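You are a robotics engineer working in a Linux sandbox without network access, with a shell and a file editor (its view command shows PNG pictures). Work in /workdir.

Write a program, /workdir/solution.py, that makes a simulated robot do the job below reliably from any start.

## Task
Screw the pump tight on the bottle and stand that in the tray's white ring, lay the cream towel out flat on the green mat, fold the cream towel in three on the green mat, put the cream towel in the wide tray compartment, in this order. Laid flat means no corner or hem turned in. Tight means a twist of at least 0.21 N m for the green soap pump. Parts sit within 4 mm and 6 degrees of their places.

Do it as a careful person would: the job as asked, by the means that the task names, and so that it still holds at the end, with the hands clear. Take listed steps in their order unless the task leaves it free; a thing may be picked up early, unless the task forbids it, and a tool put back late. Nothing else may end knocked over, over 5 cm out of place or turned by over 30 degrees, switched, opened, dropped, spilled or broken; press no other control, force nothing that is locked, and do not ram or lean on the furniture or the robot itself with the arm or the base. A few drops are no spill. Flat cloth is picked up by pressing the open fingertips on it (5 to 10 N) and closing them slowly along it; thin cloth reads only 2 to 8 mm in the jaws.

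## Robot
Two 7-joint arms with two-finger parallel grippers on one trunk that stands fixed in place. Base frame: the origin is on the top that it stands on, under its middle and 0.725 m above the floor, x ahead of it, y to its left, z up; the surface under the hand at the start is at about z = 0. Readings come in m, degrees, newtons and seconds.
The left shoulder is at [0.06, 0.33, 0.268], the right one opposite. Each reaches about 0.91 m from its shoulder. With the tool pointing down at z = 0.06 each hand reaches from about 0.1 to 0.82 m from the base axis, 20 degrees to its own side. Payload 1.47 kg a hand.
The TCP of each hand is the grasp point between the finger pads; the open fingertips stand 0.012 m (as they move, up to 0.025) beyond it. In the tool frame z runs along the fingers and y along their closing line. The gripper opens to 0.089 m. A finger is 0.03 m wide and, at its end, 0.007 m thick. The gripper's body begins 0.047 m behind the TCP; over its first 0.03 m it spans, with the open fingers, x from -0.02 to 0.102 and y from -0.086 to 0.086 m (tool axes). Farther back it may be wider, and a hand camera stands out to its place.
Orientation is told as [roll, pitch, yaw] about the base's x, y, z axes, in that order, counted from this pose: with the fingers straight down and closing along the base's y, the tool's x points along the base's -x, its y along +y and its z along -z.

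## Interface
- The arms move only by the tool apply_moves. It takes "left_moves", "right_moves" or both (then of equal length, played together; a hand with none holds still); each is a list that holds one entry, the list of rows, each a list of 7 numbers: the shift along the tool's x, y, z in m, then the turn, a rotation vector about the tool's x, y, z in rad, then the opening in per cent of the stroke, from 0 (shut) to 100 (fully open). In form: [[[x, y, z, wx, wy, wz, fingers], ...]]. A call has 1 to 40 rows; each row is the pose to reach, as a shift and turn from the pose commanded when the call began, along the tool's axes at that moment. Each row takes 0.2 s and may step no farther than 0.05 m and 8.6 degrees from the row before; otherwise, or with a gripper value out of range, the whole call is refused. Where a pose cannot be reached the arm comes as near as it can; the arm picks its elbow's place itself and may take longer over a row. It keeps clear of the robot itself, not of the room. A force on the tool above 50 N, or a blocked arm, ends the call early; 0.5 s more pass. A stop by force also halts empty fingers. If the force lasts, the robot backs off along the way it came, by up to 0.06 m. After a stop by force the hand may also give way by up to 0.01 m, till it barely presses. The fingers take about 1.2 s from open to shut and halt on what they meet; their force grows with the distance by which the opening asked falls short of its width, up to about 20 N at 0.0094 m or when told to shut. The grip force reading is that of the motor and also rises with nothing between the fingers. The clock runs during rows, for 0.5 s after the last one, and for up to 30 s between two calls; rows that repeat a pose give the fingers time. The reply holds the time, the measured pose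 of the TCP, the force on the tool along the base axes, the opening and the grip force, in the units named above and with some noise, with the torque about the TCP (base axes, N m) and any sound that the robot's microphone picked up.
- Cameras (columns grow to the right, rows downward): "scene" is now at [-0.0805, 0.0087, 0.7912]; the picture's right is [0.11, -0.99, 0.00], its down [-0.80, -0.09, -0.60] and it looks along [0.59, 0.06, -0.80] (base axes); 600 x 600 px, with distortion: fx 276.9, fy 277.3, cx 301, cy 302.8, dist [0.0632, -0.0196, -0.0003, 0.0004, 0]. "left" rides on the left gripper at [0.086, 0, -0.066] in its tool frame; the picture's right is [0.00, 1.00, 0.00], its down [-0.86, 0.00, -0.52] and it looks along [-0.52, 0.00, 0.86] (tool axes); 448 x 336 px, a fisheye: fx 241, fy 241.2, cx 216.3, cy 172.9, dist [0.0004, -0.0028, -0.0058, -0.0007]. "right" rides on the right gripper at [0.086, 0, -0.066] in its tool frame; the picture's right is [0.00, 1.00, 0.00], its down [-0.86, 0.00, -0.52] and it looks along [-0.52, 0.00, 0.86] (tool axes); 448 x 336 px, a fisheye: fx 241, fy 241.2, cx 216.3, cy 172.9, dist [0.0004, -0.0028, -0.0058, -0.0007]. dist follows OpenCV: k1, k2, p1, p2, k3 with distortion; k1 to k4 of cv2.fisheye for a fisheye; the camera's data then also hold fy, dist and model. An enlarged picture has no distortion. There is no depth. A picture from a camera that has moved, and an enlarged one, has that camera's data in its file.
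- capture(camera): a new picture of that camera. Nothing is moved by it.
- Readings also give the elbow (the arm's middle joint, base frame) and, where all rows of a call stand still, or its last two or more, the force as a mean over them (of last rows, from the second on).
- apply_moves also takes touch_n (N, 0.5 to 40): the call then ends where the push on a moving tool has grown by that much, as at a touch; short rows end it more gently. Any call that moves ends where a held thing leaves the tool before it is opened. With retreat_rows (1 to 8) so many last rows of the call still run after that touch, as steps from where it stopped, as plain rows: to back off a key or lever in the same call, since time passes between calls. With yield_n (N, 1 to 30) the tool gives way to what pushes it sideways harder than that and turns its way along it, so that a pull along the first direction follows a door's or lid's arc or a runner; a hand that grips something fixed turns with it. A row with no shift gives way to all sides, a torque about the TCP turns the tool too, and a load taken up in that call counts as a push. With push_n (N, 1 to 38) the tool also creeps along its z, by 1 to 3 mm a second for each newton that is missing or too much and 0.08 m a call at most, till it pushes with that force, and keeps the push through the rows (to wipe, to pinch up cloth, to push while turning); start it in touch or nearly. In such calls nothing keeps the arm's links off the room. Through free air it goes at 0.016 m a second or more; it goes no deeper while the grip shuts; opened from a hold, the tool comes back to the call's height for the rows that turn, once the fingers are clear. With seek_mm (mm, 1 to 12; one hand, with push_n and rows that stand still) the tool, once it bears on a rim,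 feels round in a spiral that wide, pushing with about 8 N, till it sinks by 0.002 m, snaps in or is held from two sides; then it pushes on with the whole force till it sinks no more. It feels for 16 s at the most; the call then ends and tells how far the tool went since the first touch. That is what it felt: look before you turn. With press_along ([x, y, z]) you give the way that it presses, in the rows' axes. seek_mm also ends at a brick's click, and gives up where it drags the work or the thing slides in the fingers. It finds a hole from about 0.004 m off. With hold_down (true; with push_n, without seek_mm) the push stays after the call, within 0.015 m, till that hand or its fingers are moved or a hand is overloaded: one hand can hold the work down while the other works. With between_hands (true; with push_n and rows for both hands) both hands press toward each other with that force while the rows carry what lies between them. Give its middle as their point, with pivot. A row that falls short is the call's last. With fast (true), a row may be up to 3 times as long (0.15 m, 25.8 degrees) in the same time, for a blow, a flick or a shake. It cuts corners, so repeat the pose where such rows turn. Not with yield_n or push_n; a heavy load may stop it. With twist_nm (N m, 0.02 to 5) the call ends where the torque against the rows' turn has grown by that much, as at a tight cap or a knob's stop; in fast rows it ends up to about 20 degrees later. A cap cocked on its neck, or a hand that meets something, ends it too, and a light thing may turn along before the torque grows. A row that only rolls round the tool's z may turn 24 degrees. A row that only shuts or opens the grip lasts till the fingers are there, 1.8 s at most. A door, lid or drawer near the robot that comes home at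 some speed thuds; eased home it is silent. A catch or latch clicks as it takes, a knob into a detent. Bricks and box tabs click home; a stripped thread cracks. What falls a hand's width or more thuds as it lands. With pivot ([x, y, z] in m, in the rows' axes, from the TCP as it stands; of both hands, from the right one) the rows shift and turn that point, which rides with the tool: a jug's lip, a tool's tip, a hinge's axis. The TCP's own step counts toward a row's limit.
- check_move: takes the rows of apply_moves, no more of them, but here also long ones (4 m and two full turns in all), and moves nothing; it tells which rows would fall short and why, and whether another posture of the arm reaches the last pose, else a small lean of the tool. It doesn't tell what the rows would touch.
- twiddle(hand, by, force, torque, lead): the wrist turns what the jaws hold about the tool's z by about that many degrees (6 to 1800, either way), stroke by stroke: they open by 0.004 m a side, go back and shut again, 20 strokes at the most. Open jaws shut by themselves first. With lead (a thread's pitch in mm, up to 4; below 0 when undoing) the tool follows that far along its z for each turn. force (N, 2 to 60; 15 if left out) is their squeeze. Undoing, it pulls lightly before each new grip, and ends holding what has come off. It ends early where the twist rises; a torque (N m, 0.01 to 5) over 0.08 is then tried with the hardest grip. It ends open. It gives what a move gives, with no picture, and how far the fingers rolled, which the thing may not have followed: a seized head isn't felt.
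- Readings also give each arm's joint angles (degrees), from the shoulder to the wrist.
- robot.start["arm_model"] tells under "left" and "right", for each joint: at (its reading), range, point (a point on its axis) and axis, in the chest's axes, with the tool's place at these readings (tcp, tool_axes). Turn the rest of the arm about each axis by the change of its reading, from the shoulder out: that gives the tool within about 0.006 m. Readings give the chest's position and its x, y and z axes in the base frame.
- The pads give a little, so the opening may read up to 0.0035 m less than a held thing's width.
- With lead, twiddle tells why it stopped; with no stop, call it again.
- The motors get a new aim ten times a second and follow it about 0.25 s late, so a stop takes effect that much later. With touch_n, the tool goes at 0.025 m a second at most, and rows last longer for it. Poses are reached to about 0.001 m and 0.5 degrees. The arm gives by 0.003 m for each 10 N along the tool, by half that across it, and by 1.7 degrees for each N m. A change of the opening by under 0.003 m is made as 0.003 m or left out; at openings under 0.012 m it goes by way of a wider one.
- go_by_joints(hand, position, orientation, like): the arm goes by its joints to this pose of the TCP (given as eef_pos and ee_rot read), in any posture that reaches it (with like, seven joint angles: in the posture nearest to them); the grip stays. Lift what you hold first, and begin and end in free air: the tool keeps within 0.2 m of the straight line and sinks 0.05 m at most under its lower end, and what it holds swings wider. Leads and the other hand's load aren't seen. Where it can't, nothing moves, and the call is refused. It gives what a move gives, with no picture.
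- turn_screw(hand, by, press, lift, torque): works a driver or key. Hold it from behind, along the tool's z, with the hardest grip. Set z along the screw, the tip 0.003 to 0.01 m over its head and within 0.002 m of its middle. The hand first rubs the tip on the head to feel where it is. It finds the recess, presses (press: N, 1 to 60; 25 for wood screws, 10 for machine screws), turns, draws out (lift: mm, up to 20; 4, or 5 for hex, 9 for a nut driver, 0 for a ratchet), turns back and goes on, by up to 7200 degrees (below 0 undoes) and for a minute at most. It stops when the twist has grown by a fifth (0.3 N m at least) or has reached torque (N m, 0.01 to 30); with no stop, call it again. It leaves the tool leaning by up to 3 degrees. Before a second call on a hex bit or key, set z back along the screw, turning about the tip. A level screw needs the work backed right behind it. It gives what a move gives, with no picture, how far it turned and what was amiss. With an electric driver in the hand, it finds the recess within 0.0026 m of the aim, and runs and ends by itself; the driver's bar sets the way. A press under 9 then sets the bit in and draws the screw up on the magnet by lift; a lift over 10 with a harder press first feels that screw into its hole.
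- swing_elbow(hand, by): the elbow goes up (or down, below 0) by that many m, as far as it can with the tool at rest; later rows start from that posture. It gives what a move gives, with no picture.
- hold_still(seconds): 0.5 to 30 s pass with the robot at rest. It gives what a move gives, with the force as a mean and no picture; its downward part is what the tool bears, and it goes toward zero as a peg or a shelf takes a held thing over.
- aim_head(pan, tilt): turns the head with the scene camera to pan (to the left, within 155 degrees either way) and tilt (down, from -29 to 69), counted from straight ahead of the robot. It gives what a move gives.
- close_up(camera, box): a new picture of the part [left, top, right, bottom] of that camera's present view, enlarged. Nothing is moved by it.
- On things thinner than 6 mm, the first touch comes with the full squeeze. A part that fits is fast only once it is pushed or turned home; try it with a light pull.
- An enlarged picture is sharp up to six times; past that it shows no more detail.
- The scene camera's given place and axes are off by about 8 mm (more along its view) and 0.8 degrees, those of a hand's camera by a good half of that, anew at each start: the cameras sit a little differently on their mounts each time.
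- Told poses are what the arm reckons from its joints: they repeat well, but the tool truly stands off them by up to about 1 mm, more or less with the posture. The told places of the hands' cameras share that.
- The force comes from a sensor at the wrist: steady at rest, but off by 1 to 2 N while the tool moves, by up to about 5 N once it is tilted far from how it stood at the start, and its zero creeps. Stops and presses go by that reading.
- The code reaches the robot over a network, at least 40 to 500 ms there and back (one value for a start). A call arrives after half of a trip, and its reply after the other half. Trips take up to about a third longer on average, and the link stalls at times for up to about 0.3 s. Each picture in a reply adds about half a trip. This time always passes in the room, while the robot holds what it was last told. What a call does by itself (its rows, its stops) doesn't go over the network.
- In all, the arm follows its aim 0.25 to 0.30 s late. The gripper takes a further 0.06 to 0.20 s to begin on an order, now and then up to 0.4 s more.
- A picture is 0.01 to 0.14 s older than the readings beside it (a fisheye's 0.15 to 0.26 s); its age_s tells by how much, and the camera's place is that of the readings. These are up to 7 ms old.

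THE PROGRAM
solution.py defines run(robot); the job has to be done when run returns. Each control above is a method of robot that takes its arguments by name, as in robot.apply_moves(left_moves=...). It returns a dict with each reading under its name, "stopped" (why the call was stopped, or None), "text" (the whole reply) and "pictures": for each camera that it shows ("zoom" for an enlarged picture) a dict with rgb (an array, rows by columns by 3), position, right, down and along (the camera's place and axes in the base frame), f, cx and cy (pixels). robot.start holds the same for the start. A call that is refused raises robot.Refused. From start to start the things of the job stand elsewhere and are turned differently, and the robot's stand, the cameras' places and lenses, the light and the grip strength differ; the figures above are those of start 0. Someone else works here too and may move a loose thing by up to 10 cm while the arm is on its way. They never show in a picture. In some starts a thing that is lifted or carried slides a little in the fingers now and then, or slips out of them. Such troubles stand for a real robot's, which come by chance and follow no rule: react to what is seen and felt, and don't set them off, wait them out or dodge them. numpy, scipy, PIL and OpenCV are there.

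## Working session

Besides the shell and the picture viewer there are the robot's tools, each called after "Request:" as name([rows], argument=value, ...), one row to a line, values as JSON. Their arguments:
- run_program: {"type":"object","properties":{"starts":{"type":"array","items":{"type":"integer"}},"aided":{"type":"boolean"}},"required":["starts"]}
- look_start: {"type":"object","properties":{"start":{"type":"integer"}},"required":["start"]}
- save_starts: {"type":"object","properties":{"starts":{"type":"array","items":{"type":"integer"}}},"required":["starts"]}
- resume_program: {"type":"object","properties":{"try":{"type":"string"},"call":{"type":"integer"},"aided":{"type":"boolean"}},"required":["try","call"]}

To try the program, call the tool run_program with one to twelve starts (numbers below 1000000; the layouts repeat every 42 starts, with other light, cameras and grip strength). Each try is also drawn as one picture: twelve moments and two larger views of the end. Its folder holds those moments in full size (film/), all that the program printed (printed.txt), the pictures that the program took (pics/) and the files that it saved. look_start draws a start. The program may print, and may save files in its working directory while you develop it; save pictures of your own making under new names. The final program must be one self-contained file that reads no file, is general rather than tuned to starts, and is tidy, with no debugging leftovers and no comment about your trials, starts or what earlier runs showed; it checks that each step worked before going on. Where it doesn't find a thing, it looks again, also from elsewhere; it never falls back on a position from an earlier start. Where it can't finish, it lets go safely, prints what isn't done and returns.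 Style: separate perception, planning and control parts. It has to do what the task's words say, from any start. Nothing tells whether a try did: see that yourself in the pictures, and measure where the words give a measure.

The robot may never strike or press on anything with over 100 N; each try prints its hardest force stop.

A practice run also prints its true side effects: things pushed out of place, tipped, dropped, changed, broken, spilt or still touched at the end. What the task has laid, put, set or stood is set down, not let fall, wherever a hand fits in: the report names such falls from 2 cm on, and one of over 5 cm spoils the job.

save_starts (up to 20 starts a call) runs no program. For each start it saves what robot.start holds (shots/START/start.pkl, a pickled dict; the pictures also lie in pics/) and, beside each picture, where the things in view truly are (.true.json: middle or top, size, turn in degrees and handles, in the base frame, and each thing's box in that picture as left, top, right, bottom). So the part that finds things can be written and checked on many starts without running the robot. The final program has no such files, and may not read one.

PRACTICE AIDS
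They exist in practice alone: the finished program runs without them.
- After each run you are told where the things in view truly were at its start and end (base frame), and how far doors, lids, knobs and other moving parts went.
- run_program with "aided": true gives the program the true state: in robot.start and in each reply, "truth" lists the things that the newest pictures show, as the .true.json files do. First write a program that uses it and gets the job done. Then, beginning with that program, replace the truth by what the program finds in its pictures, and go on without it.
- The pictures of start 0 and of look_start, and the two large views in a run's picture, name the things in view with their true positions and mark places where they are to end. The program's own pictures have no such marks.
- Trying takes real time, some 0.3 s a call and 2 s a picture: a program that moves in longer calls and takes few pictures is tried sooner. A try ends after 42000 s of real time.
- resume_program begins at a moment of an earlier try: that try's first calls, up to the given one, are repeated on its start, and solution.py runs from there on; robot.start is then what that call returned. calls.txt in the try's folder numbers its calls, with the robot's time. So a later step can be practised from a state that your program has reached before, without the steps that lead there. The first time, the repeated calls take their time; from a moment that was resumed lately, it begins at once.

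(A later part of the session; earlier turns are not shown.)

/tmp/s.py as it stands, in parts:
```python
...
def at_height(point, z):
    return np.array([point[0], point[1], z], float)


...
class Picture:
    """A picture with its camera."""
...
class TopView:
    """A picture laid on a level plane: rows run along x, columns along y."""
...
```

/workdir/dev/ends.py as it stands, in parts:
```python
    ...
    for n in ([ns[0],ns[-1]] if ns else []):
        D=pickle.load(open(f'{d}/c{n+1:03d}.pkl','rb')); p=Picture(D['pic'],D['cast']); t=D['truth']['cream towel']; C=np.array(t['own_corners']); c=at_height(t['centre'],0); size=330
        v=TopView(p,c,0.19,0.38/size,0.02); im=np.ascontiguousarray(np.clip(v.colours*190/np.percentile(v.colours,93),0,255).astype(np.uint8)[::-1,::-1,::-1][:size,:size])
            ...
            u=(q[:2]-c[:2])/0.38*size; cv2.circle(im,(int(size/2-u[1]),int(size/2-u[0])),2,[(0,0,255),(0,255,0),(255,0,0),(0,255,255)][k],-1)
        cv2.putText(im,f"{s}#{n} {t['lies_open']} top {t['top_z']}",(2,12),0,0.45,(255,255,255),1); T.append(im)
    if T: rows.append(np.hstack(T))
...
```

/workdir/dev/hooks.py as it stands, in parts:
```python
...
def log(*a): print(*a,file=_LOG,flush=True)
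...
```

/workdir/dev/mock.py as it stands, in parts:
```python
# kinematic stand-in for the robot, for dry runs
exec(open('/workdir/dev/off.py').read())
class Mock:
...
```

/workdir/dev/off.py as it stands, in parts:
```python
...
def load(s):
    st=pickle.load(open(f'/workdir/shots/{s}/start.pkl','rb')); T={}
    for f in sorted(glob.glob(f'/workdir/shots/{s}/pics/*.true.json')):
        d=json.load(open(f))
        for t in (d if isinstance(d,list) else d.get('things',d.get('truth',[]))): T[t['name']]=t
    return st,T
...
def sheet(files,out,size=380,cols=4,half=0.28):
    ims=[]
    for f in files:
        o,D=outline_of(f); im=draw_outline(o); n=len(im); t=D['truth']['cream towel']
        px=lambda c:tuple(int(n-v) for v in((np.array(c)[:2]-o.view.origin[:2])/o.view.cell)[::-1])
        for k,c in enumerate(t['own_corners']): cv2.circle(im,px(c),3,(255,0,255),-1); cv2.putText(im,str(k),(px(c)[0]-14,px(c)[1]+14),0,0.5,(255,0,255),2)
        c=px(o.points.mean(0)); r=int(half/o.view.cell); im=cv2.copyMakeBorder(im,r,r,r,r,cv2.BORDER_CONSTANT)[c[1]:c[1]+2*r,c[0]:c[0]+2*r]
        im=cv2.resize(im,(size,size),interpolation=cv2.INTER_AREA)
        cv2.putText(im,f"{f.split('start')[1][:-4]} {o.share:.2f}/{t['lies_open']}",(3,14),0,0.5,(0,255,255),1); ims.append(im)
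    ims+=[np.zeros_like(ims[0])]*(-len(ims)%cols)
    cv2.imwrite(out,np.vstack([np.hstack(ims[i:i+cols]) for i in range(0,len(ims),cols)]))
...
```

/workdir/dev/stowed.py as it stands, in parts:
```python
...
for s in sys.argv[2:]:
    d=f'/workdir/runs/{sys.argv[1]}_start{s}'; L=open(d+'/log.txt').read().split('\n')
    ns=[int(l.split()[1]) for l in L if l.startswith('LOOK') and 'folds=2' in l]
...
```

Request:
run_program(starts=[215,227,229,234,237,246,251,220,225,222,240,221], aided=true)

```text
start 215: the program ran to its end; ended at 749 s after 360 calls; force stops 0; side effects: none; picture: runs/026_start215/film.png
truly, at the start (base frame, m): washstand tray middle [0.499, -0.154, 0.01], turned -122.0 degrees; ribbed bottle middle [0.545, -0.212, 0.051], turned -122.0 degrees; green soap pump middle [0.438, -0.142, 0.02], turned 155.0 degrees; cream towel middle [0.117, -0.089, 0.018], its own corners [[0.158, -0.198, 0.006], [0.208, -0.107, 0.027], [0.245, 0.015, 0.005], [0.11, -0.172, 0.063]], 33% lying open; green mat top [0.18, -0.015, 0.0], turned 0.0 degrees; wide tray compartment top [0.481, -0.183, 0.005], turned -122.0 degrees; green soap pump head middle [0.405, -0.198, 0.018], slid to -0.0 (shut 0.0, open 0.009)
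truly, at the end (base frame, m): washstand tray middle [0.536, -0.148, 0.01], turned -111.0 degrees; ribbed bottle middle [0.505, -0.035, 0.051], turned -22.0 degrees; green soap pump middle [0.505, -0.035, 0.059], turned -50.0 degrees; cream towel middle [0.534, -0.186, 0.016], its own corners [[0.678, -0.189, 0.009], [0.44, -0.099, 0.019], [0.399, -0.223, 0.03], [0.638, -0.291, 0.026]], 37% lying open; green mat top [0.18, -0.015, 0.0], turned 0.0 degrees; wide tray compartment top [0.524, -0.181, 0.005], turned -111.0 degrees
truly, parts that move: green soap pump head slides from 0 (shut) to 9 (open) mm: -0 at the start, -0 to -0 on the way, -0 at the end
pump done 302.2 180
towel done 747.7 359 pump at ring True

start 227: the program ran to its end; ended at 799 s after 323 calls; force stops 0; side effects: none; picture: runs/026_start227/film.png
truly, at the start (base frame, m): washstand tray middle [0.451, -0.164, 0.01], turned -116.0 degrees; ribbed bottle middle [0.502, -0.217, 0.051], turned -116.0 degrees; green soap pump middle [0.388, -0.158, 0.02], turned 160.0 degrees; cream towel middle [0.16, -0.026, 0.017], its own corners [[0.199, -0.133, 0.005], [0.265, -0.007, 0.003], [0.288, 0.082, 0.004], [0.163, -0.113, 0.055]], 33% lying open; green mat top [0.18, -0.015, 0.0], turned 0.0 degrees; wide tray compartment top [0.435, -0.195, 0.005], turned -116.0 degrees; green soap pump head middle [0.361, -0.217, 0.018], slid to -0.0 (shut 0.0, open 0.009)
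truly, at the end (base frame, m): washstand tray middle [0.489, -0.162, 0.01], turned -106.0 degrees; ribbed bottle middle [0.447, -0.053, 0.051], turned -19.0 degrees; green soap pump middle [0.447, -0.053, 0.059], turned -50.0 degrees; cream towel middle [0.473, -0.184, 0.015], its own corners [[0.609, -0.169, 0.015], [0.361, -0.103, 0.019], [0.344, -0.226, 0.031], [0.586, -0.284, 0.015]], 36% lying open; green mat top [0.18, -0.015, 0.0], turned 0.0 degrees; wide tray compartment top [0.48, -0.196, 0.005], turned -106.0 degrees
truly, parts that move: green soap pump head slides from 0 (shut) to 9 (open) mm: -0 at the start, -0 to -0 on the way, -0 at the end
pump done 269.5 134
towel done 795.0 322 pump at ring True

start 229: the program ran to its end; ended at 809 s after 321 calls; force stops 0; side effects: none; picture: runs/026_start229/film.png
truly, at the start (base frame, m): washstand tray middle [0.454, -0.147, 0.01], turned -50.0 degrees; ribbed bottle middle [0.524, -0.121, 0.051], turned -50.0 degrees; green soap pump middle [0.424, -0.202, 0.02], turned -134.0 degrees; cream towel middle [0.159, -0.052, 0.018], its own corners [[0.226, -0.145, 0.006], [0.239, -0.048, 0.005], [0.245, 0.087, 0.005], [0.18, -0.138, 0.06]], 32% lying open; green mat top [0.18, -0.015, 0.0], turned 0.0 degrees; wide tray compartment top [0.477, -0.174, 0.005], turned -50.0 degrees; green soap pump head middle [0.466, -0.25, 0.018], slid to -0.0 (shut 0.0, open 0.009)
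truly, at the end (base frame, m): washstand tray middle [0.497, -0.149, 0.01], turned -29.0 degrees; ribbed bottle middle [0.381, -0.164, 0.051], turned 135.0 degrees; green soap pump middle [0.381, -0.164, 0.059], turned -81.0 degrees; cream towel middle [0.525, -0.155, 0.016], its own corners [[0.513, -0.289, 0.016], [0.633, -0.062, 0.021], [0.504, -0.022, 0.029], [0.414, -0.255, 0.009]], 37% lying open; green mat top [0.18, -0.015, 0.0], turned 0.0 degrees; wide tray compartment top [0.527, -0.165, 0.005], turned -29.0 degrees
truly, parts that move: green soap pump head slides from 0 (shut) to 9 (open) mm: -0 at the start, -0 to -0 on the way, -0 at the end
pump done 270.8 127
towel done 805.0 320 pump at ring True

start 234: the program ran to its end; ended at 770 s after 305 calls; force stops 0; side effects: none; picture: runs/026_start234/film.png
truly, at the start (base frame, m): washstand tray middle [0.458, -0.227, 0.01], turned -2.0 degrees; ribbed bottle middle [0.486, -0.158, 0.051], turned -2.0 degrees; green soap pump middle [0.479, -0.286, 0.02], turned -85.0 degrees; cream towel middle [0.189, -0.012, 0.019], its own corners [[0.261, -0.106, 0.007], [0.277, -0.004, 0.013], [0.276, 0.13, 0.006], [0.216, -0.093, 0.06]], 32% lying open; green mat top [0.18, -0.015, 0.0], turned 0.0 degrees; wide tray compartment top [0.493, -0.228, 0.005], turned -2.0 degrees; green soap pump head middle [0.543, -0.287, 0.018], slid to -0.0 (shut 0.0, open 0.009)
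truly, at the end (base frame, m): washstand tray middle [0.505, -0.23, 0.01], turned -5.0 degrees; ribbed bottle middle [0.406, -0.292, 0.051], turned -105.0 degrees; green soap pump middle [0.406, -0.292, 0.059], turned 116.0 degrees; cream towel middle [0.538, -0.227, 0.016], its own corners [[0.454, -0.342, 0.033], [0.491, -0.093, 0.033], [0.613, -0.112, 0.021], [0.567, -0.363, 0.019]], 34% lying open; green mat top [0.18, -0.015, 0.0], turned 0.0 degrees; wide tray compartment top [0.54, -0.233, 0.005], turned -5.0 degrees
truly, parts that move: green soap pump head slides from 0 (shut) to 9 (open) mm: -0 at the start, -0 to -0 on the way, -0 at the end
pump done 255.6 124
towel done 766.4 304 pump at ring True

start 237: the program ran to its end; ended at 784 s after 351 calls; force stops 0; side effects: none; picture: runs/026_start237/film.png
truly, at the start (base frame, m): washstand tray middle [0.482, -0.136, 0.01], turned -30.0 degrees; ribbed bottle middle [0.539, -0.088, 0.051], turned -30.0 degrees; green soap pump middle [0.472, -0.198, 0.02], turned -114.0 degrees; cream towel middle [0.17, -0.042, 0.019], its own corners [[0.231, -0.134, 0.003], [0.245, -0.036, 0.004], [0.253, 0.098, 0.005], [0.194, -0.126, 0.059]], 31% lying open; green mat top [0.18, -0.015, 0.0], turned 0.0 degrees; wide tray compartment top [0.512, -0.154, 0.005], turned -30.0 degrees; green soap pump head middle [0.528, -0.229, 0.018], slid to -0.0 (shut 0.0, open 0.009)
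truly, at the end (base frame, m): washstand tray middle [0.518, -0.133, 0.01], turned -10.0 degrees; ribbed bottle middle [0.446, -0.067, 0.037], turned 45.0 degrees; green soap pump middle [0.453, -0.071, 0.035], turned -120.0 degrees; cream towel middle [0.147, 0.003, 0.013], its own corners [[0.121, 0.203, 0.003], [0.208, 0.105, 0.003], [0.129, -0.223, 0.003], [0.246, -0.019, 0.009]], 38% lying open; green mat top [0.18, -0.015, 0.0], turned 0.0 degrees; wide tray compartment top [0.552, -0.14, 0.005], turned -10.0 degrees; blank module middle [-0.092, -0.115, 0.016], turned 3.0 degrees; red switch module middle [-0.148, -0.115, 0.018], turned -2.0 degrees; socket guard middle [-0.17, -0.19, 0.011], turned -15.0 degrees; blue barred rocker middle [-0.133, -0.025, 0.021], turned 0.0 degrees; green soap pump head middle [0.504, -0.108, 0.023], slid to -0.0 (shut 0.0, open 0.009); yellow switch module middle [-0.204, -0.113, 0.018], turned 4.0 degrees; red barred rocker middle [-0.185, -0.025, 0.021], turned 0.0 degrees; rocker board middle [-0.185, -0.025, 0.011], turned 0.0 degrees; socket module middle [-0.248, -0.193, 0.016], turned 4.0 degrees; blue switch module middle [-0.26, -0.114, 0.018], turned -3.0 degrees
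truly, parts that move: green soap pump head slides from 0 (shut) to 9 (open) mm: -0 at the start, -0 to -0 on the way, -0 at the end
pump done 230.4 132
EXC RuntimeError('limit')

start 246: the program ran to its end; ended at 806 s after 338 calls; force stops 0; side effects: none; picture: runs/026_start246/film.png
truly, at the start (base frame, m): washstand tray middle [0.476, -0.102, 0.01], turned 32.0 degrees; ribbed bottle middle [0.461, -0.029, 0.051], turned 32.0 degrees; green soap pump middle [0.526, -0.139, 0.02], turned -52.0 degrees; cream towel middle [0.159, 0.005, 0.018], its own corners [[0.242, -0.078, 0.008], [0.238, 0.023, 0.006], [0.228, 0.155, 0.003], [0.197, -0.071, 0.054]], 32% lying open; green mat top [0.18, -0.015, 0.0], turned 0.0 degrees; wide tray compartment top [0.506, -0.084, 0.005], turned 32.0 degrees; green soap pump head middle [0.58, -0.104, 0.018], slid to -0.0 (shut 0.0, open 0.009)
truly, at the end (base frame, m): washstand tray middle [0.519, -0.095, 0.01], turned 10.0 degrees; ribbed bottle middle [0.44, -0.18, 0.051], turned 58.0 degrees; green soap pump middle [0.44, -0.18, 0.059], turned -123.0 degrees; cream towel middle [0.201, -0.02, 0.008], its own corners [[0.136, 0.213, 0.003], [0.337, 0.099, 0.003], [0.154, -0.262, 0.013], [0.325, -0.122, 0.004]], 58% lying open; green mat top [0.18, -0.015, 0.0], turned 0.0 degrees; wide tray compartment top [0.554, -0.089, 0.005], turned 10.0 degrees; green soap pump head middle [0.437, -0.185, 0.123], slid to -0.0 (shut 0.0, open 0.009); blank module middle [-0.092, -0.115, 0.016], turned 3.0 degrees; red switch module middle [-0.148, -0.115, 0.018], turned -2.0 degrees; socket guard middle [-0.17, -0.19, 0.011], turned -15.0 degrees; blue barred rocker middle [-0.133, -0.025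, 0.021], turned 0.0 degrees; yellow switch module middle [-0.204, -0.113, 0.018], turned 4.0 degrees; red barred rocker middle [-0.185, -0.025, 0.021], turned 0.0 degrees; rocker board middle [-0.185, -0.025, 0.011], turned 0.0 degrees; socket module middle [-0.248, -0.193, 0.016], turned 4.0 degrees; blue switch module middle [-0.26, -0.114, 0.018], turned -3.0 degrees
truly, parts that move: green soap pump head slides from 0 (shut) to 9 (open) mm: -0 at the start, -0 to -0 on the way, -0 at the end
pump done 204.3 119
EXC RuntimeError('limit')

start 251: the program ran to its end; ended at 925 s after 382 calls; force stops 0; side effects: none; picture: runs/026_start251/film.png
truly, at the start (base frame, m): washstand tray middle [0.505, 0.042, 0.01], turned -17.0 degrees; ribbed bottle middle [0.55, 0.102, 0.051], turned -17.0 degrees; green soap pump middle [0.51, -0.02, 0.02], turned -100.0 degrees; cream towel middle [0.162, -0.044, 0.018], its own corners [[0.228, -0.142, 0.005], [0.258, -0.032, 0.023], [0.257, 0.097, 0.004], [0.188, -0.126, 0.054]], 32% lying open; green mat top [0.18, -0.015, 0.0], turned 0.0 degrees; wide tray compartment top [0.539, 0.032, 0.005], turned -17.0 degrees; green soap pump head middle [0.572, -0.037, 0.018], slid to -0.0 (shut 0.0, open 0.009)
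truly, at the end (base frame, m): washstand tray middle [0.547, 0.044, 0.01], turned -16.0 degrees; ribbed bottle middle [0.438, 0.002, 0.051], turned 105.0 degrees; green soap pump middle [0.438, 0.002, 0.059], turned -38.0 degrees; cream towel middle [0.606, 0.019, 0.02], its own corners [[0.63, 0.156, 0.029], [0.496, -0.058, 0.031], [0.596, -0.11, 0.019], [0.665, 0.124, 0.023]], 31% lying open; green mat top [0.18, -0.015, 0.0], turned 0.0 degrees; wide tray compartment top [0.581, 0.034, 0.005], turned -16.0 degrees; green soap pump head middle [0.443, -0.002, 0.123], slid to -0.0 (shut 0.0, open 0.009)
truly, parts that move: green soap pump head slides from 0 (shut) to 9 (open) mm: -0 at the start, -0 to -0 on the way, -0 at the end
pump done 243.1 131
EXC RuntimeError('limit')

start 220: the program ran to its end; ended at 623 s after 316 calls; force stops 0; side effects: none; picture: runs/026_start220/film.png
truly, at the start (base frame, m): washstand tray middle [0.518, 0.063, 0.01], turned -100.0 degrees; ribbed bottle middle [0.583, 0.026, 0.051], turned -100.0 degrees; green soap pump middle [0.457, 0.051, 0.02], turned 176.0 degrees; cream towel middle [0.179, -0.08, 0.019], its own corners [[0.226, -0.186, 0.006], [0.26, -0.093, 0.006], [0.294, 0.035, 0.005], [0.185, -0.165, 0.058]], 31% lying open; green mat top [0.18, -0.015, 0.0], turned 0.0 degrees; wide tray compartment top [0.512, 0.028, 0.005], turned -100.0 degrees; green soap pump head middle [0.447, -0.013, 0.018], slid to -0.0 (shut 0.0, open 0.009)
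truly, at the end (base frame, m): washstand tray middle [0.568, 0.07, 0.01], turned -100.0 degrees; ribbed bottle middle [0.515, 0.174, 0.051], turned -139.0 degrees; green soap pump middle [0.515, 0.174, 0.059], turned 19.0 degrees; cream towel middle [0.562, 0.032, 0.02], its own corners [[0.428, -0.002, 0.027], [0.664, -0.05, 0.025], [0.699, 0.039, 0.016], [0.466, 0.105, 0.013]], 30% lying open; green mat top [0.18, -0.015, 0.0], turned 0.0 degrees; wide tray compartment top [0.561, 0.035, 0.005], turned -100.0 degrees
truly, parts that move: green soap pump head slides from 0 (shut) to 9 (open) mm: -0 at the start, -0 to -0 on the way, -0 at the end
pump done 227.4 137
towel done 621.9 315 pump at ring True

start 225: the program ran to its end; ended at 563 s after 268 calls; force stops 0; side effects: none; picture: runs/026_start225/film.png
truly, at the start (base frame, m): washstand tray middle [0.544, -0.13, 0.01], turned 126.0 degrees; ribbed bottle middle [0.472, -0.15, 0.051], turned 126.0 degrees; green soap pump middle [0.578, -0.077, 0.02], turned 42.0 degrees; cream towel middle [0.126, -0.105, 0.018], its own corners [[0.184, -0.206, 0.006], [0.217, -0.114, 0.023], [0.229, 0.026, 0.004], [0.139, -0.189, 0.059]], 32% lying open; green mat top [0.18, -0.015, 0.0], turned 0.0 degrees; wide tray compartment top [0.523, -0.101, 0.005], turned 126.0 degrees; green soap pump head middle [0.539, -0.026, 0.018], slid to -0.0 (shut 0.0, open 0.009)
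truly, at the end (base frame, m): washstand tray middle [0.544, -0.13, 0.01], turned 126.0 degrees; ribbed bottle middle [0.656, -0.164, 0.051], turned 109.0 degrees; green soap pump middle [0.656, -0.164, 0.059], turned -159.0 degrees; cream towel middle [0.533, -0.106, 0.016], its own corners [[0.392, -0.156, 0.009], [0.572, 0.02, 0.026], [0.666, -0.075, 0.029], [0.468, -0.226, 0.013]], 35% lying open; green mat top [0.18, -0.015, 0.0], turned 0.0 degrees; wide tray compartment top [0.523, -0.101, 0.005], turned 126.0 degrees
truly, parts that move: green soap pump head slides from 0 (shut) to 9 (open) mm: -0 at the start, -0 to -0 on the way, -0 at the end
pump done 202.8 122
towel done 561.4 267 pump at ring True

start 222: the program ran to its end; ended at 696 s after 310 calls; force stops 0; side effects: none; picture: runs/026_start222/film.png
truly, at the start (base frame, m): washstand tray middle [0.294, -0.342, 0.01], turned -169.0 degrees; ribbed bottle middle [0.283, -0.415, 0.051], turned -169.0 degrees; green soap pump middle [0.261, -0.289, 0.02], turned 107.0 degrees; cream towel middle [0.369, 0.046, 0.019], its own corners [[0.257, 0.046, 0.005], [0.332, -0.028, 0.005], [0.445, -0.096, 0.006], [0.288, 0.073, 0.059]], 30% lying open; green mat top [0.335, -0.03, 0.0], turned -90.0 degrees; wide tray compartment top [0.26, -0.348, 0.005], turned -169.0 degrees; blue barred rocker middle [0.325, 0.283, 0.021], turned -90.0 degrees; blank module middle [0.235, 0.242, 0.016], turned -87.0 degrees
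truly, at the end (base frame, m): washstand tray middle [0.294, -0.342, 0.01], turned -169.0 degrees; ribbed bottle middle [0.373, -0.256, 0.051], turned -150.0 degrees; green soap pump middle [0.373, -0.256, 0.059], turned -121.0 degrees; cream towel middle [0.266, -0.348, 0.016], its own corners [[0.337, -0.468, 0.019], [0.295, -0.223, 0.029], [0.17, -0.244, 0.015], [0.222, -0.49, 0.009]], 36% lying open; green mat top [0.335, -0.03, 0.0], turned -90.0 degrees; wide tray compartment top [0.26, -0.348, 0.005], turned -169.0 degrees
truly, parts that move: green soap pump head slides from 0 (shut) to 9 (open) mm: -0 at the start, -0 to -0 on the way, -0 at the end
trying the pump again: the right arm finds no way
pump done 281.3 156
towel done 693.7 309 pump at ring True

start 240: the program ran to its end; ended at 600 s after 290 calls; force stops 0; side effects: none; picture: runs/026_start240/film.png
truly, at the start (base frame, m): washstand tray middle [0.362, -0.339, 0.01], turned -156.0 degrees; ribbed bottle middle [0.367, -0.413, 0.051], turned -156.0 degrees; green soap pump middle [0.317, -0.295, 0.02], turned 121.0 degrees; cream towel middle [0.33, 0.118, 0.019], its own corners [[0.218, 0.118, 0.005], [0.293, 0.044, 0.005], [0.407, -0.026, 0.005], [0.247, 0.139, 0.058]], 31% lying open; green mat top [0.385, 0.02, 0.0], turned -90.0 degrees; wide tray compartment top [0.33, -0.353, 0.005], turned -156.0 degrees
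truly, at the end (base frame, m): washstand tray middle [0.362, -0.339, 0.01], turned -156.0 degrees; ribbed bottle middle [0.418, -0.237, 0.051], turned 22.0 degrees; green soap pump middle [0.418, -0.237, 0.059], turned -139.0 degrees; cream towel middle [0.324, -0.371, 0.017], its own corners [[0.45, -0.43, 0.031], [0.317, -0.226, 0.025], [0.212, -0.285, 0.024], [0.341, -0.505, 0.022]], 34% lying open; green mat top [0.385, 0.02, 0.0], turned -90.0 degrees; wide tray compartment top [0.33, -0.353, 0.005], turned -156.0 degrees
truly, parts that move: green soap pump head slides from 0 (shut) to 9 (open) mm: -0 at the start, -0 to -0 on the way, -0 at the end
trying the pump again: the right arm finds no way
pump done 283.4 169
towel done 598.6 289 pump at ring True

start 221: the program ran to its end; ended at 613 s after 309 calls; force stops 0; side effects: none; picture: runs/026_start221/film.png
truly, at the start (base frame, m): washstand tray middle [0.227, 0.002, 0.01], turned 171.0 degrees; ribbed bottle middle [0.191, -0.063, 0.051], turned 171.0 degrees; green soap pump middle [0.214, 0.063, 0.02], turned 88.0 degrees; cream towel middle [0.595, 0.026, 0.019], its own corners [[0.595, 0.136, 0.006], [0.522, 0.061, 0.005], [0.444, -0.04, 0.005], [0.62, 0.104, 0.055]], 31% lying open; green mat top [0.52, 0.015, 0.0], turned -180.0 degrees; wide tray compartment top [0.193, 0.008, 0.005], turned 171.0 degrees; green soap pump head middle [0.15, 0.072, 0.018], slid to -0.0 (shut 0.0, open 0.009)
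truly, at the end (base frame, m): washstand tray middle [0.227, 0.002, 0.01], turned 171.0 degrees; ribbed bottle middle [0.331, 0.055, 0.051], turned 116.0 degrees; green soap pump middle [0.331, 0.055, 0.059], turned -140.0 degrees; cream towel middle [0.188, 0.02, 0.015], its own corners [[0.247, -0.114, 0.021], [0.276, 0.141, 0.014], [0.151, 0.155, 0.017], [0.122, -0.1, 0.015]], 37% lying open; green mat top [0.52, 0.015, 0.0], turned -180.0 degrees; wide tray compartment top [0.193, 0.007, 0.005], turned 171.0 degrees
truly, parts that move: green soap pump head slides from 0 (shut) to 9 (open) mm: -0 at the start, -0 to -0 on the way, -0 at the end
pump done 279.1 169
towel done 611.6 308 pump at ring True
```

```bash
cd /workdir; for s in 215 227 229 234 237 246 251 220 225; do echo "== $s"; grep -h "^TRAY\|ENTER slide_tray\|LEAVE slide_tray\|RAISE slide\|RAISE make" runs/026_start$s/log.txt | cut -c1-210; done
```

```text
== 215
== 227
== 229
== 234
== 237
== 246
== 251
== 220
== 225
```

```bash
cd /workdir && for s in 215 227 229 234 237 246 251 220 225 222 240 221; do echo "== $s"; awk '/^TOWEL/{f=1} f' runs/026_start$s/log.txt | grep -h "^LOOK\|^RAISE\|^LAY\|LEAVE homes\|LEAVE fold\|LEAVE stow" | sed -E 's/^LOOK ([0-9]+) Outline\(area=([0-9.]+).*(short=[0-9.]+) (folds=.).*/[\1 a\2 \3 \4]/; s/^LAY Box\(\[ *([-0-9.]+) +([-0-9.]+) *\],([-0-9.]+),\[([0-9.]+).*\) ([-0-9>]+) span.*onward (.*)/lay(\4 x\1 \5 o\6)/; s/^LEAVE fold Box.*/FOLD/; s/^LEAVE //; s/short=/s/; s/ folds=0//' | tr '\n' ' ' | cut -c1-1900; echo; done
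```

```text
== 215
[182 a0.32 s0.1323] homes ((0,Box([ 0.1955 -0.0156],90.0,[0.418 0.257]))) [194 a0.32 s0.1319] lay(0.48 x0.2268 85>90 o-0) [219 a0.59 s0.1122] lay(0.418 x0.1955 55>90 o180) [241 a0.91 s0.0360] lay(0.418 x0.1955 97>90 o-0) [260 a0.99 s0.0248] lay(0.418 x0.1955 94>90 o180) [283 a0.98 s0.0164] lay(0.418 x0.1955 85>90 o-0) [302 a0.99 s0.0084] FOLD [322 a0.70 s0.0685 folds=1] FOLD [341 a0.34 s0.1087 folds=2] stow True [357 a0.38 s0.1079 folds=2] 

== 227
[136 a0.33 s0.1633] homes ((0,Box([ 0.186  -0.0118],83.9,[0.418 0.257]))) [150 a0.34 s0.1632] lay(0.48 x0.2047 90>84 o-6) [174 a0.54 s0.0899] lay(0.257 x0.186 89>-6 o-96) [197 a0.47 s0.1039] lay(0.48 x0.2047 83>84 o-6) [222 a0.40 s0.1027] lay(0.418 x0.186 66>84 o-6) [242 a0.77 s0.0452] lay(0.418 x0.186 77>84 o174) [265 a1.00 s0.0075] FOLD [284 a0.68 s0.0734 folds=1] FOLD [304 a0.36 s0.1014 folds=2] stow True [320 a0.38 s0.1025 folds=2] 

== 229
[129 a0.31 s0.1382] homes ((0,Box([ 0.1856 -0.005 ],89.8,[0.418 0.257])),(3.728,Box([ 0.2449 -0.0146],59.8,[0.418 0.257]))) [163 a0.31 s0.1381] lay(0.48 x0.2137 80>84 o-6) [188 a0.56 s0.1197] lay(0.418 x0.1856 51>90 o180) [210 a0.89 s0.0389] lay(0.418 x0.2449 97>60 o-30) [230 a0.99 s0.0100] fold None lay(0.257 x0.2449 149>150 o60) [250 a0.99 s0.0122] FOLD [267 a0.69 s0.0731 folds=1] FOLD [285 a0.34 s0.1078 folds=2] stow True [302 a0.34 s0.1031 folds=2] stow True [318 a0.36 s0.1000 folds=2] 

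== 234
[126 a0.32 s0.1531] homes ((0,Box([ 0.2204 -0.0159],90.0,[0.418 0.257]))) [158 a0.33 s0.1528] lay(0.48 x0.2392 91>90 o-0) [184 a0.53 s0.1523] lay(0.418 x0.2204 120>90 o180) [206 a0.67 s0.1216] lay(0.418 x0.2204 90>90 o180) [230 a0.78 s0.0860] lay(0.257 x0.2579 177>150 o60) [250 a1.00 s0.0088] FOLD [267 a0.69 s0.0720 folds=1] FOLD [285 a0.35 s0.1016 folds=2] stow True [302 a0.32 s0.1329 folds=2] 

== 237
[134 a0.31 s0.1528] homes ((0,Box([ 0.2202 -0.0146],90.0,[0.418 0.257]))) [157 a0.31 s0.1521] lay(0.48 x0.2359 89>90 o180) [183 a0.48 s0.1609] lay(0.418 x0.2484 64>60 o-30) [205 a0.86 s0.0546] lay(0.418 x0.2202 69>90 o180) [227 a0.99 s0.0098] FOLD [246 a0.67 s0.0742 folds=1] FOLD [265 a0.36 s0.1033 folds=2] stow True [281 a0.38 s0.1053 folds=2] stow True [297 a0.38 s0.1133 folds=2] stow True [313 a0.37 s0.1274 folds=2] [329 a0.37 s0.1268] lay(0.48 x0.2359 85>90 o180) 

== 246
[121 a0.32 s0.1574] homes ((0,Box([ 0.2271 -0.0144],90.0,[0.418 0.257]))) [154 a0.32 s0.1578] lay(0.48 x0.2459 95>90 o180) [181 a0.54 s0.1066] lay(0.48 x0.2459 99>90 o180) [208 a0.57 s0.0921] lay(0.48 x0.2459 96>90 o180) [236 a0.59 s0.1066] lay(0.48 x0.2459 91>90 o180) [261 a0.60 s0.1019] lay(0.48 x0.2459 86>90 o180) [287 a0.57 s0.1040] lay(0.48 x0.2459 107>90 o180) [314 a0.57 s0.0951] lay(0.48 x0.2459 102>90 o180) 

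== 251
[133 a0.32 s0.1553] homes ((0,Box([ 0.2455 -0.0156],90.0,[0.418 0.257]))) [145 a0.33 s0.1554] lay(0.48 x0.2642 98>90 o-0) [171 a0.49 s0.1245] lay(0.418 x0.2455 58>90 o180) [193 a0.89 s0.0506] lay(0.418 x0.2455 103>90 o-0) [212 a0.92 s0.0337] lay(0.48 x0.2642 77>90 o-0) [237 a0.58 s0.1058] lay(0.48 x0.2642 76>90 o-0) [262 a0.62 s0.0922] lay(0.418 x0.2455 57>90 o180) [283 a0.87 s0.0586] lay(0.418 x0.2455 101>90 o-0) [302 a0.96 s0.0130] lay(0.418 x0.2455 90>90 o180) [324 a0.99 s0.0086] FOLD [345 a0.69 s0.0698 folds=1] FOLD [367 a0.37 s0.1019 folds=2] stow True 

== 220
[139 a0.31 s0.1490] homes ((0,Box([ 0.2485 -0.0144],90.0,[0.418 0.257]))) [171 a0.31 s0.1488] lay(0.48 x0.2672 85>90 o-0) [195 a0.61 s0.1028] lay(0.418 x0.2485 58>90 o180) [215 a0.78 s0.0760] lay(0.418 x0.2485 88>90 o180) [237 a0.84 s0.0632] lay(0.418 x0.2485 105>90 o-0) [256 a0.98 s0.0116] FOLD [276 a0.69 s0.0727 folds=1] FOLD [296 a0.36 s0.1004 folds=2] stow True [313 a0.30 s0.1170 folds=2] 

== 225
[124 a0.32 s0.1535] homes ((0,Box([ 0.205  -0.0151],90.0,[0.418 0.257]))) [127 a0.32 s0.1537] lay(0.48 x0.2269 99>90 o-0) [153 a0.57 s0.1024] lay(0.257 x0.2519 32>150 o-120) [174 a0.60 s0.1005] lay(0.418 x0.205 68>90 o-0) [193 a0.99 s0.0079] FOLD [214 a0.69 s0.0684 folds=1] FOLD [233 a0.35 s0.1012 folds=2] stow True [249 a0.39 s0.1060 folds=2] stow True [265 a0.36 s0.1032 folds=2] 

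== 222
[158 a0.31 s0.1451] homes ((0,Box([ 0.3342 -0.0013],179.9,[0.418 0.257]))) [160 a0.31 s0.1449] lay(0.48 x0.3342 177>180 o-90) [186 a0.50 s0.1401] lay(0.48 x0.3342 182>180 o-90) [212 a0.43 s0.1210] lay(0.418 x0.3342 146>180 o90) [233 a0.94 s0.0304] lay(0.257 x0.3342 88>90 o180) [256 a1.00 s0.0100] FOLD [273 a0.68 s0.0732 folds=1] FOLD [290 a0.35 s0.1025 folds=2] stow True [307 a0.35 s0.1060 folds=2] 

== 240
[171 a0.32 s0.1363] homes ((0,Box([0.3854 0.0083],180.0,[0.418 0.257])),(1.628,Box([0.4042 0.0739],90.0,[0.418 0.257]))) [173 a0.33 s0.1357] lay(0.48 x0.3854 129>135 o-135) [198 a0.53 s0.1137] lay(0.418 x0.3854 108>-0 o-90) [219 a0.96 s0.0393] lay(0.257 x0.3854 90>90 o-0) [238 a1.00 s0.0090] FOLD [254 a0.69 s0.0709 folds=1] FOLD [271 a0.35 s0.1014 folds=2] stow True [287 a0.36 s0.1026 folds=2] 

== 221
[171 a0.35 s0.1399] homes ((0,Box([0.5333 0.015 ],89.9,[0.418 0.257]))) [173 a0.35 s0.1401] lay(0.48 x0.5146 79>90 o180) [197 a0.53 s0.1333] lay(0.418 x0.5333 58>90 o-0) [216 a0.94 s0.0272] lay(0.418 x0.5333 96>90 o180) [235 a1.00 s0.0079] FOLD [253 a0.69 s0.0713 folds=1] FOLD [271 a0.35 s0.1162 folds=2] stow True [288 a0.31 s0.1224 folds=2] stow True [306 a0.36 s0.1017 folds=2] 
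```

```bash
cd /workdir && cat > dev/stows.py <<'E'
# stows.py run out starts... : every look at the folded packet
import sys,re
exec(open('/workdir/dev/off.py').read())
T=[]
for s in sys.argv[3:]:
    d=f'/workdir/runs/{sys.argv[1]}_start{s}'; txt=open(d+'/log.txt').read()
    for n in [int(l.split()[1]) for l in txt.split('\n') if l.startswith('LOOK') and ('folds=2' in l)]:
        D=pickle.load(open(f'{d}/c{n+1:03d}.pkl','rb')); p=Picture(D['pic'],D['cast']); t=D['truth'].get('cream towel'); size=320
        c=at_height(t['centre'],0) if t else p.position+p.axes[:,2]*(-p.position[2]/p.axes[2,2])
        v=TopView(p,c,0.19,0.38/size,0.02); im=np.ascontiguousarray(np.clip(v.colours*190/np.percentile(v.colours,93),0,255).astype(np.uint8)[::-1,::-1,::-1][:size,:size])
        for k,q in enumerate(np.array(t['own_corners']) if t else []):
            u=(q[:2]-c[:2])/0.38*size; cv2.circle(im,(int(size/2-u[1]),int(size/2-u[0])),2,[(0,0,255),(0,255,0),(255,0,0),(0,255,255)][k],-1)
        cv2.putText(im,f"{s}#{n}"+(f" {t['lies_open']} top {t['top_z']}" if t else ''),(2,12),0,0.45,(255,255,255),1); T.append(im)
while len(T)%6: T.append(0*T[0])
cv2.imwrite(sys.argv[2],np.vstack([np.hstack(T[i:i+6]) for i in range(0,len(T),6)]))
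E
python3 dev/stows.py 026 /tmp/e.png 229 225 221 237 234 220 215 227 222
```

```text
(no output)
```

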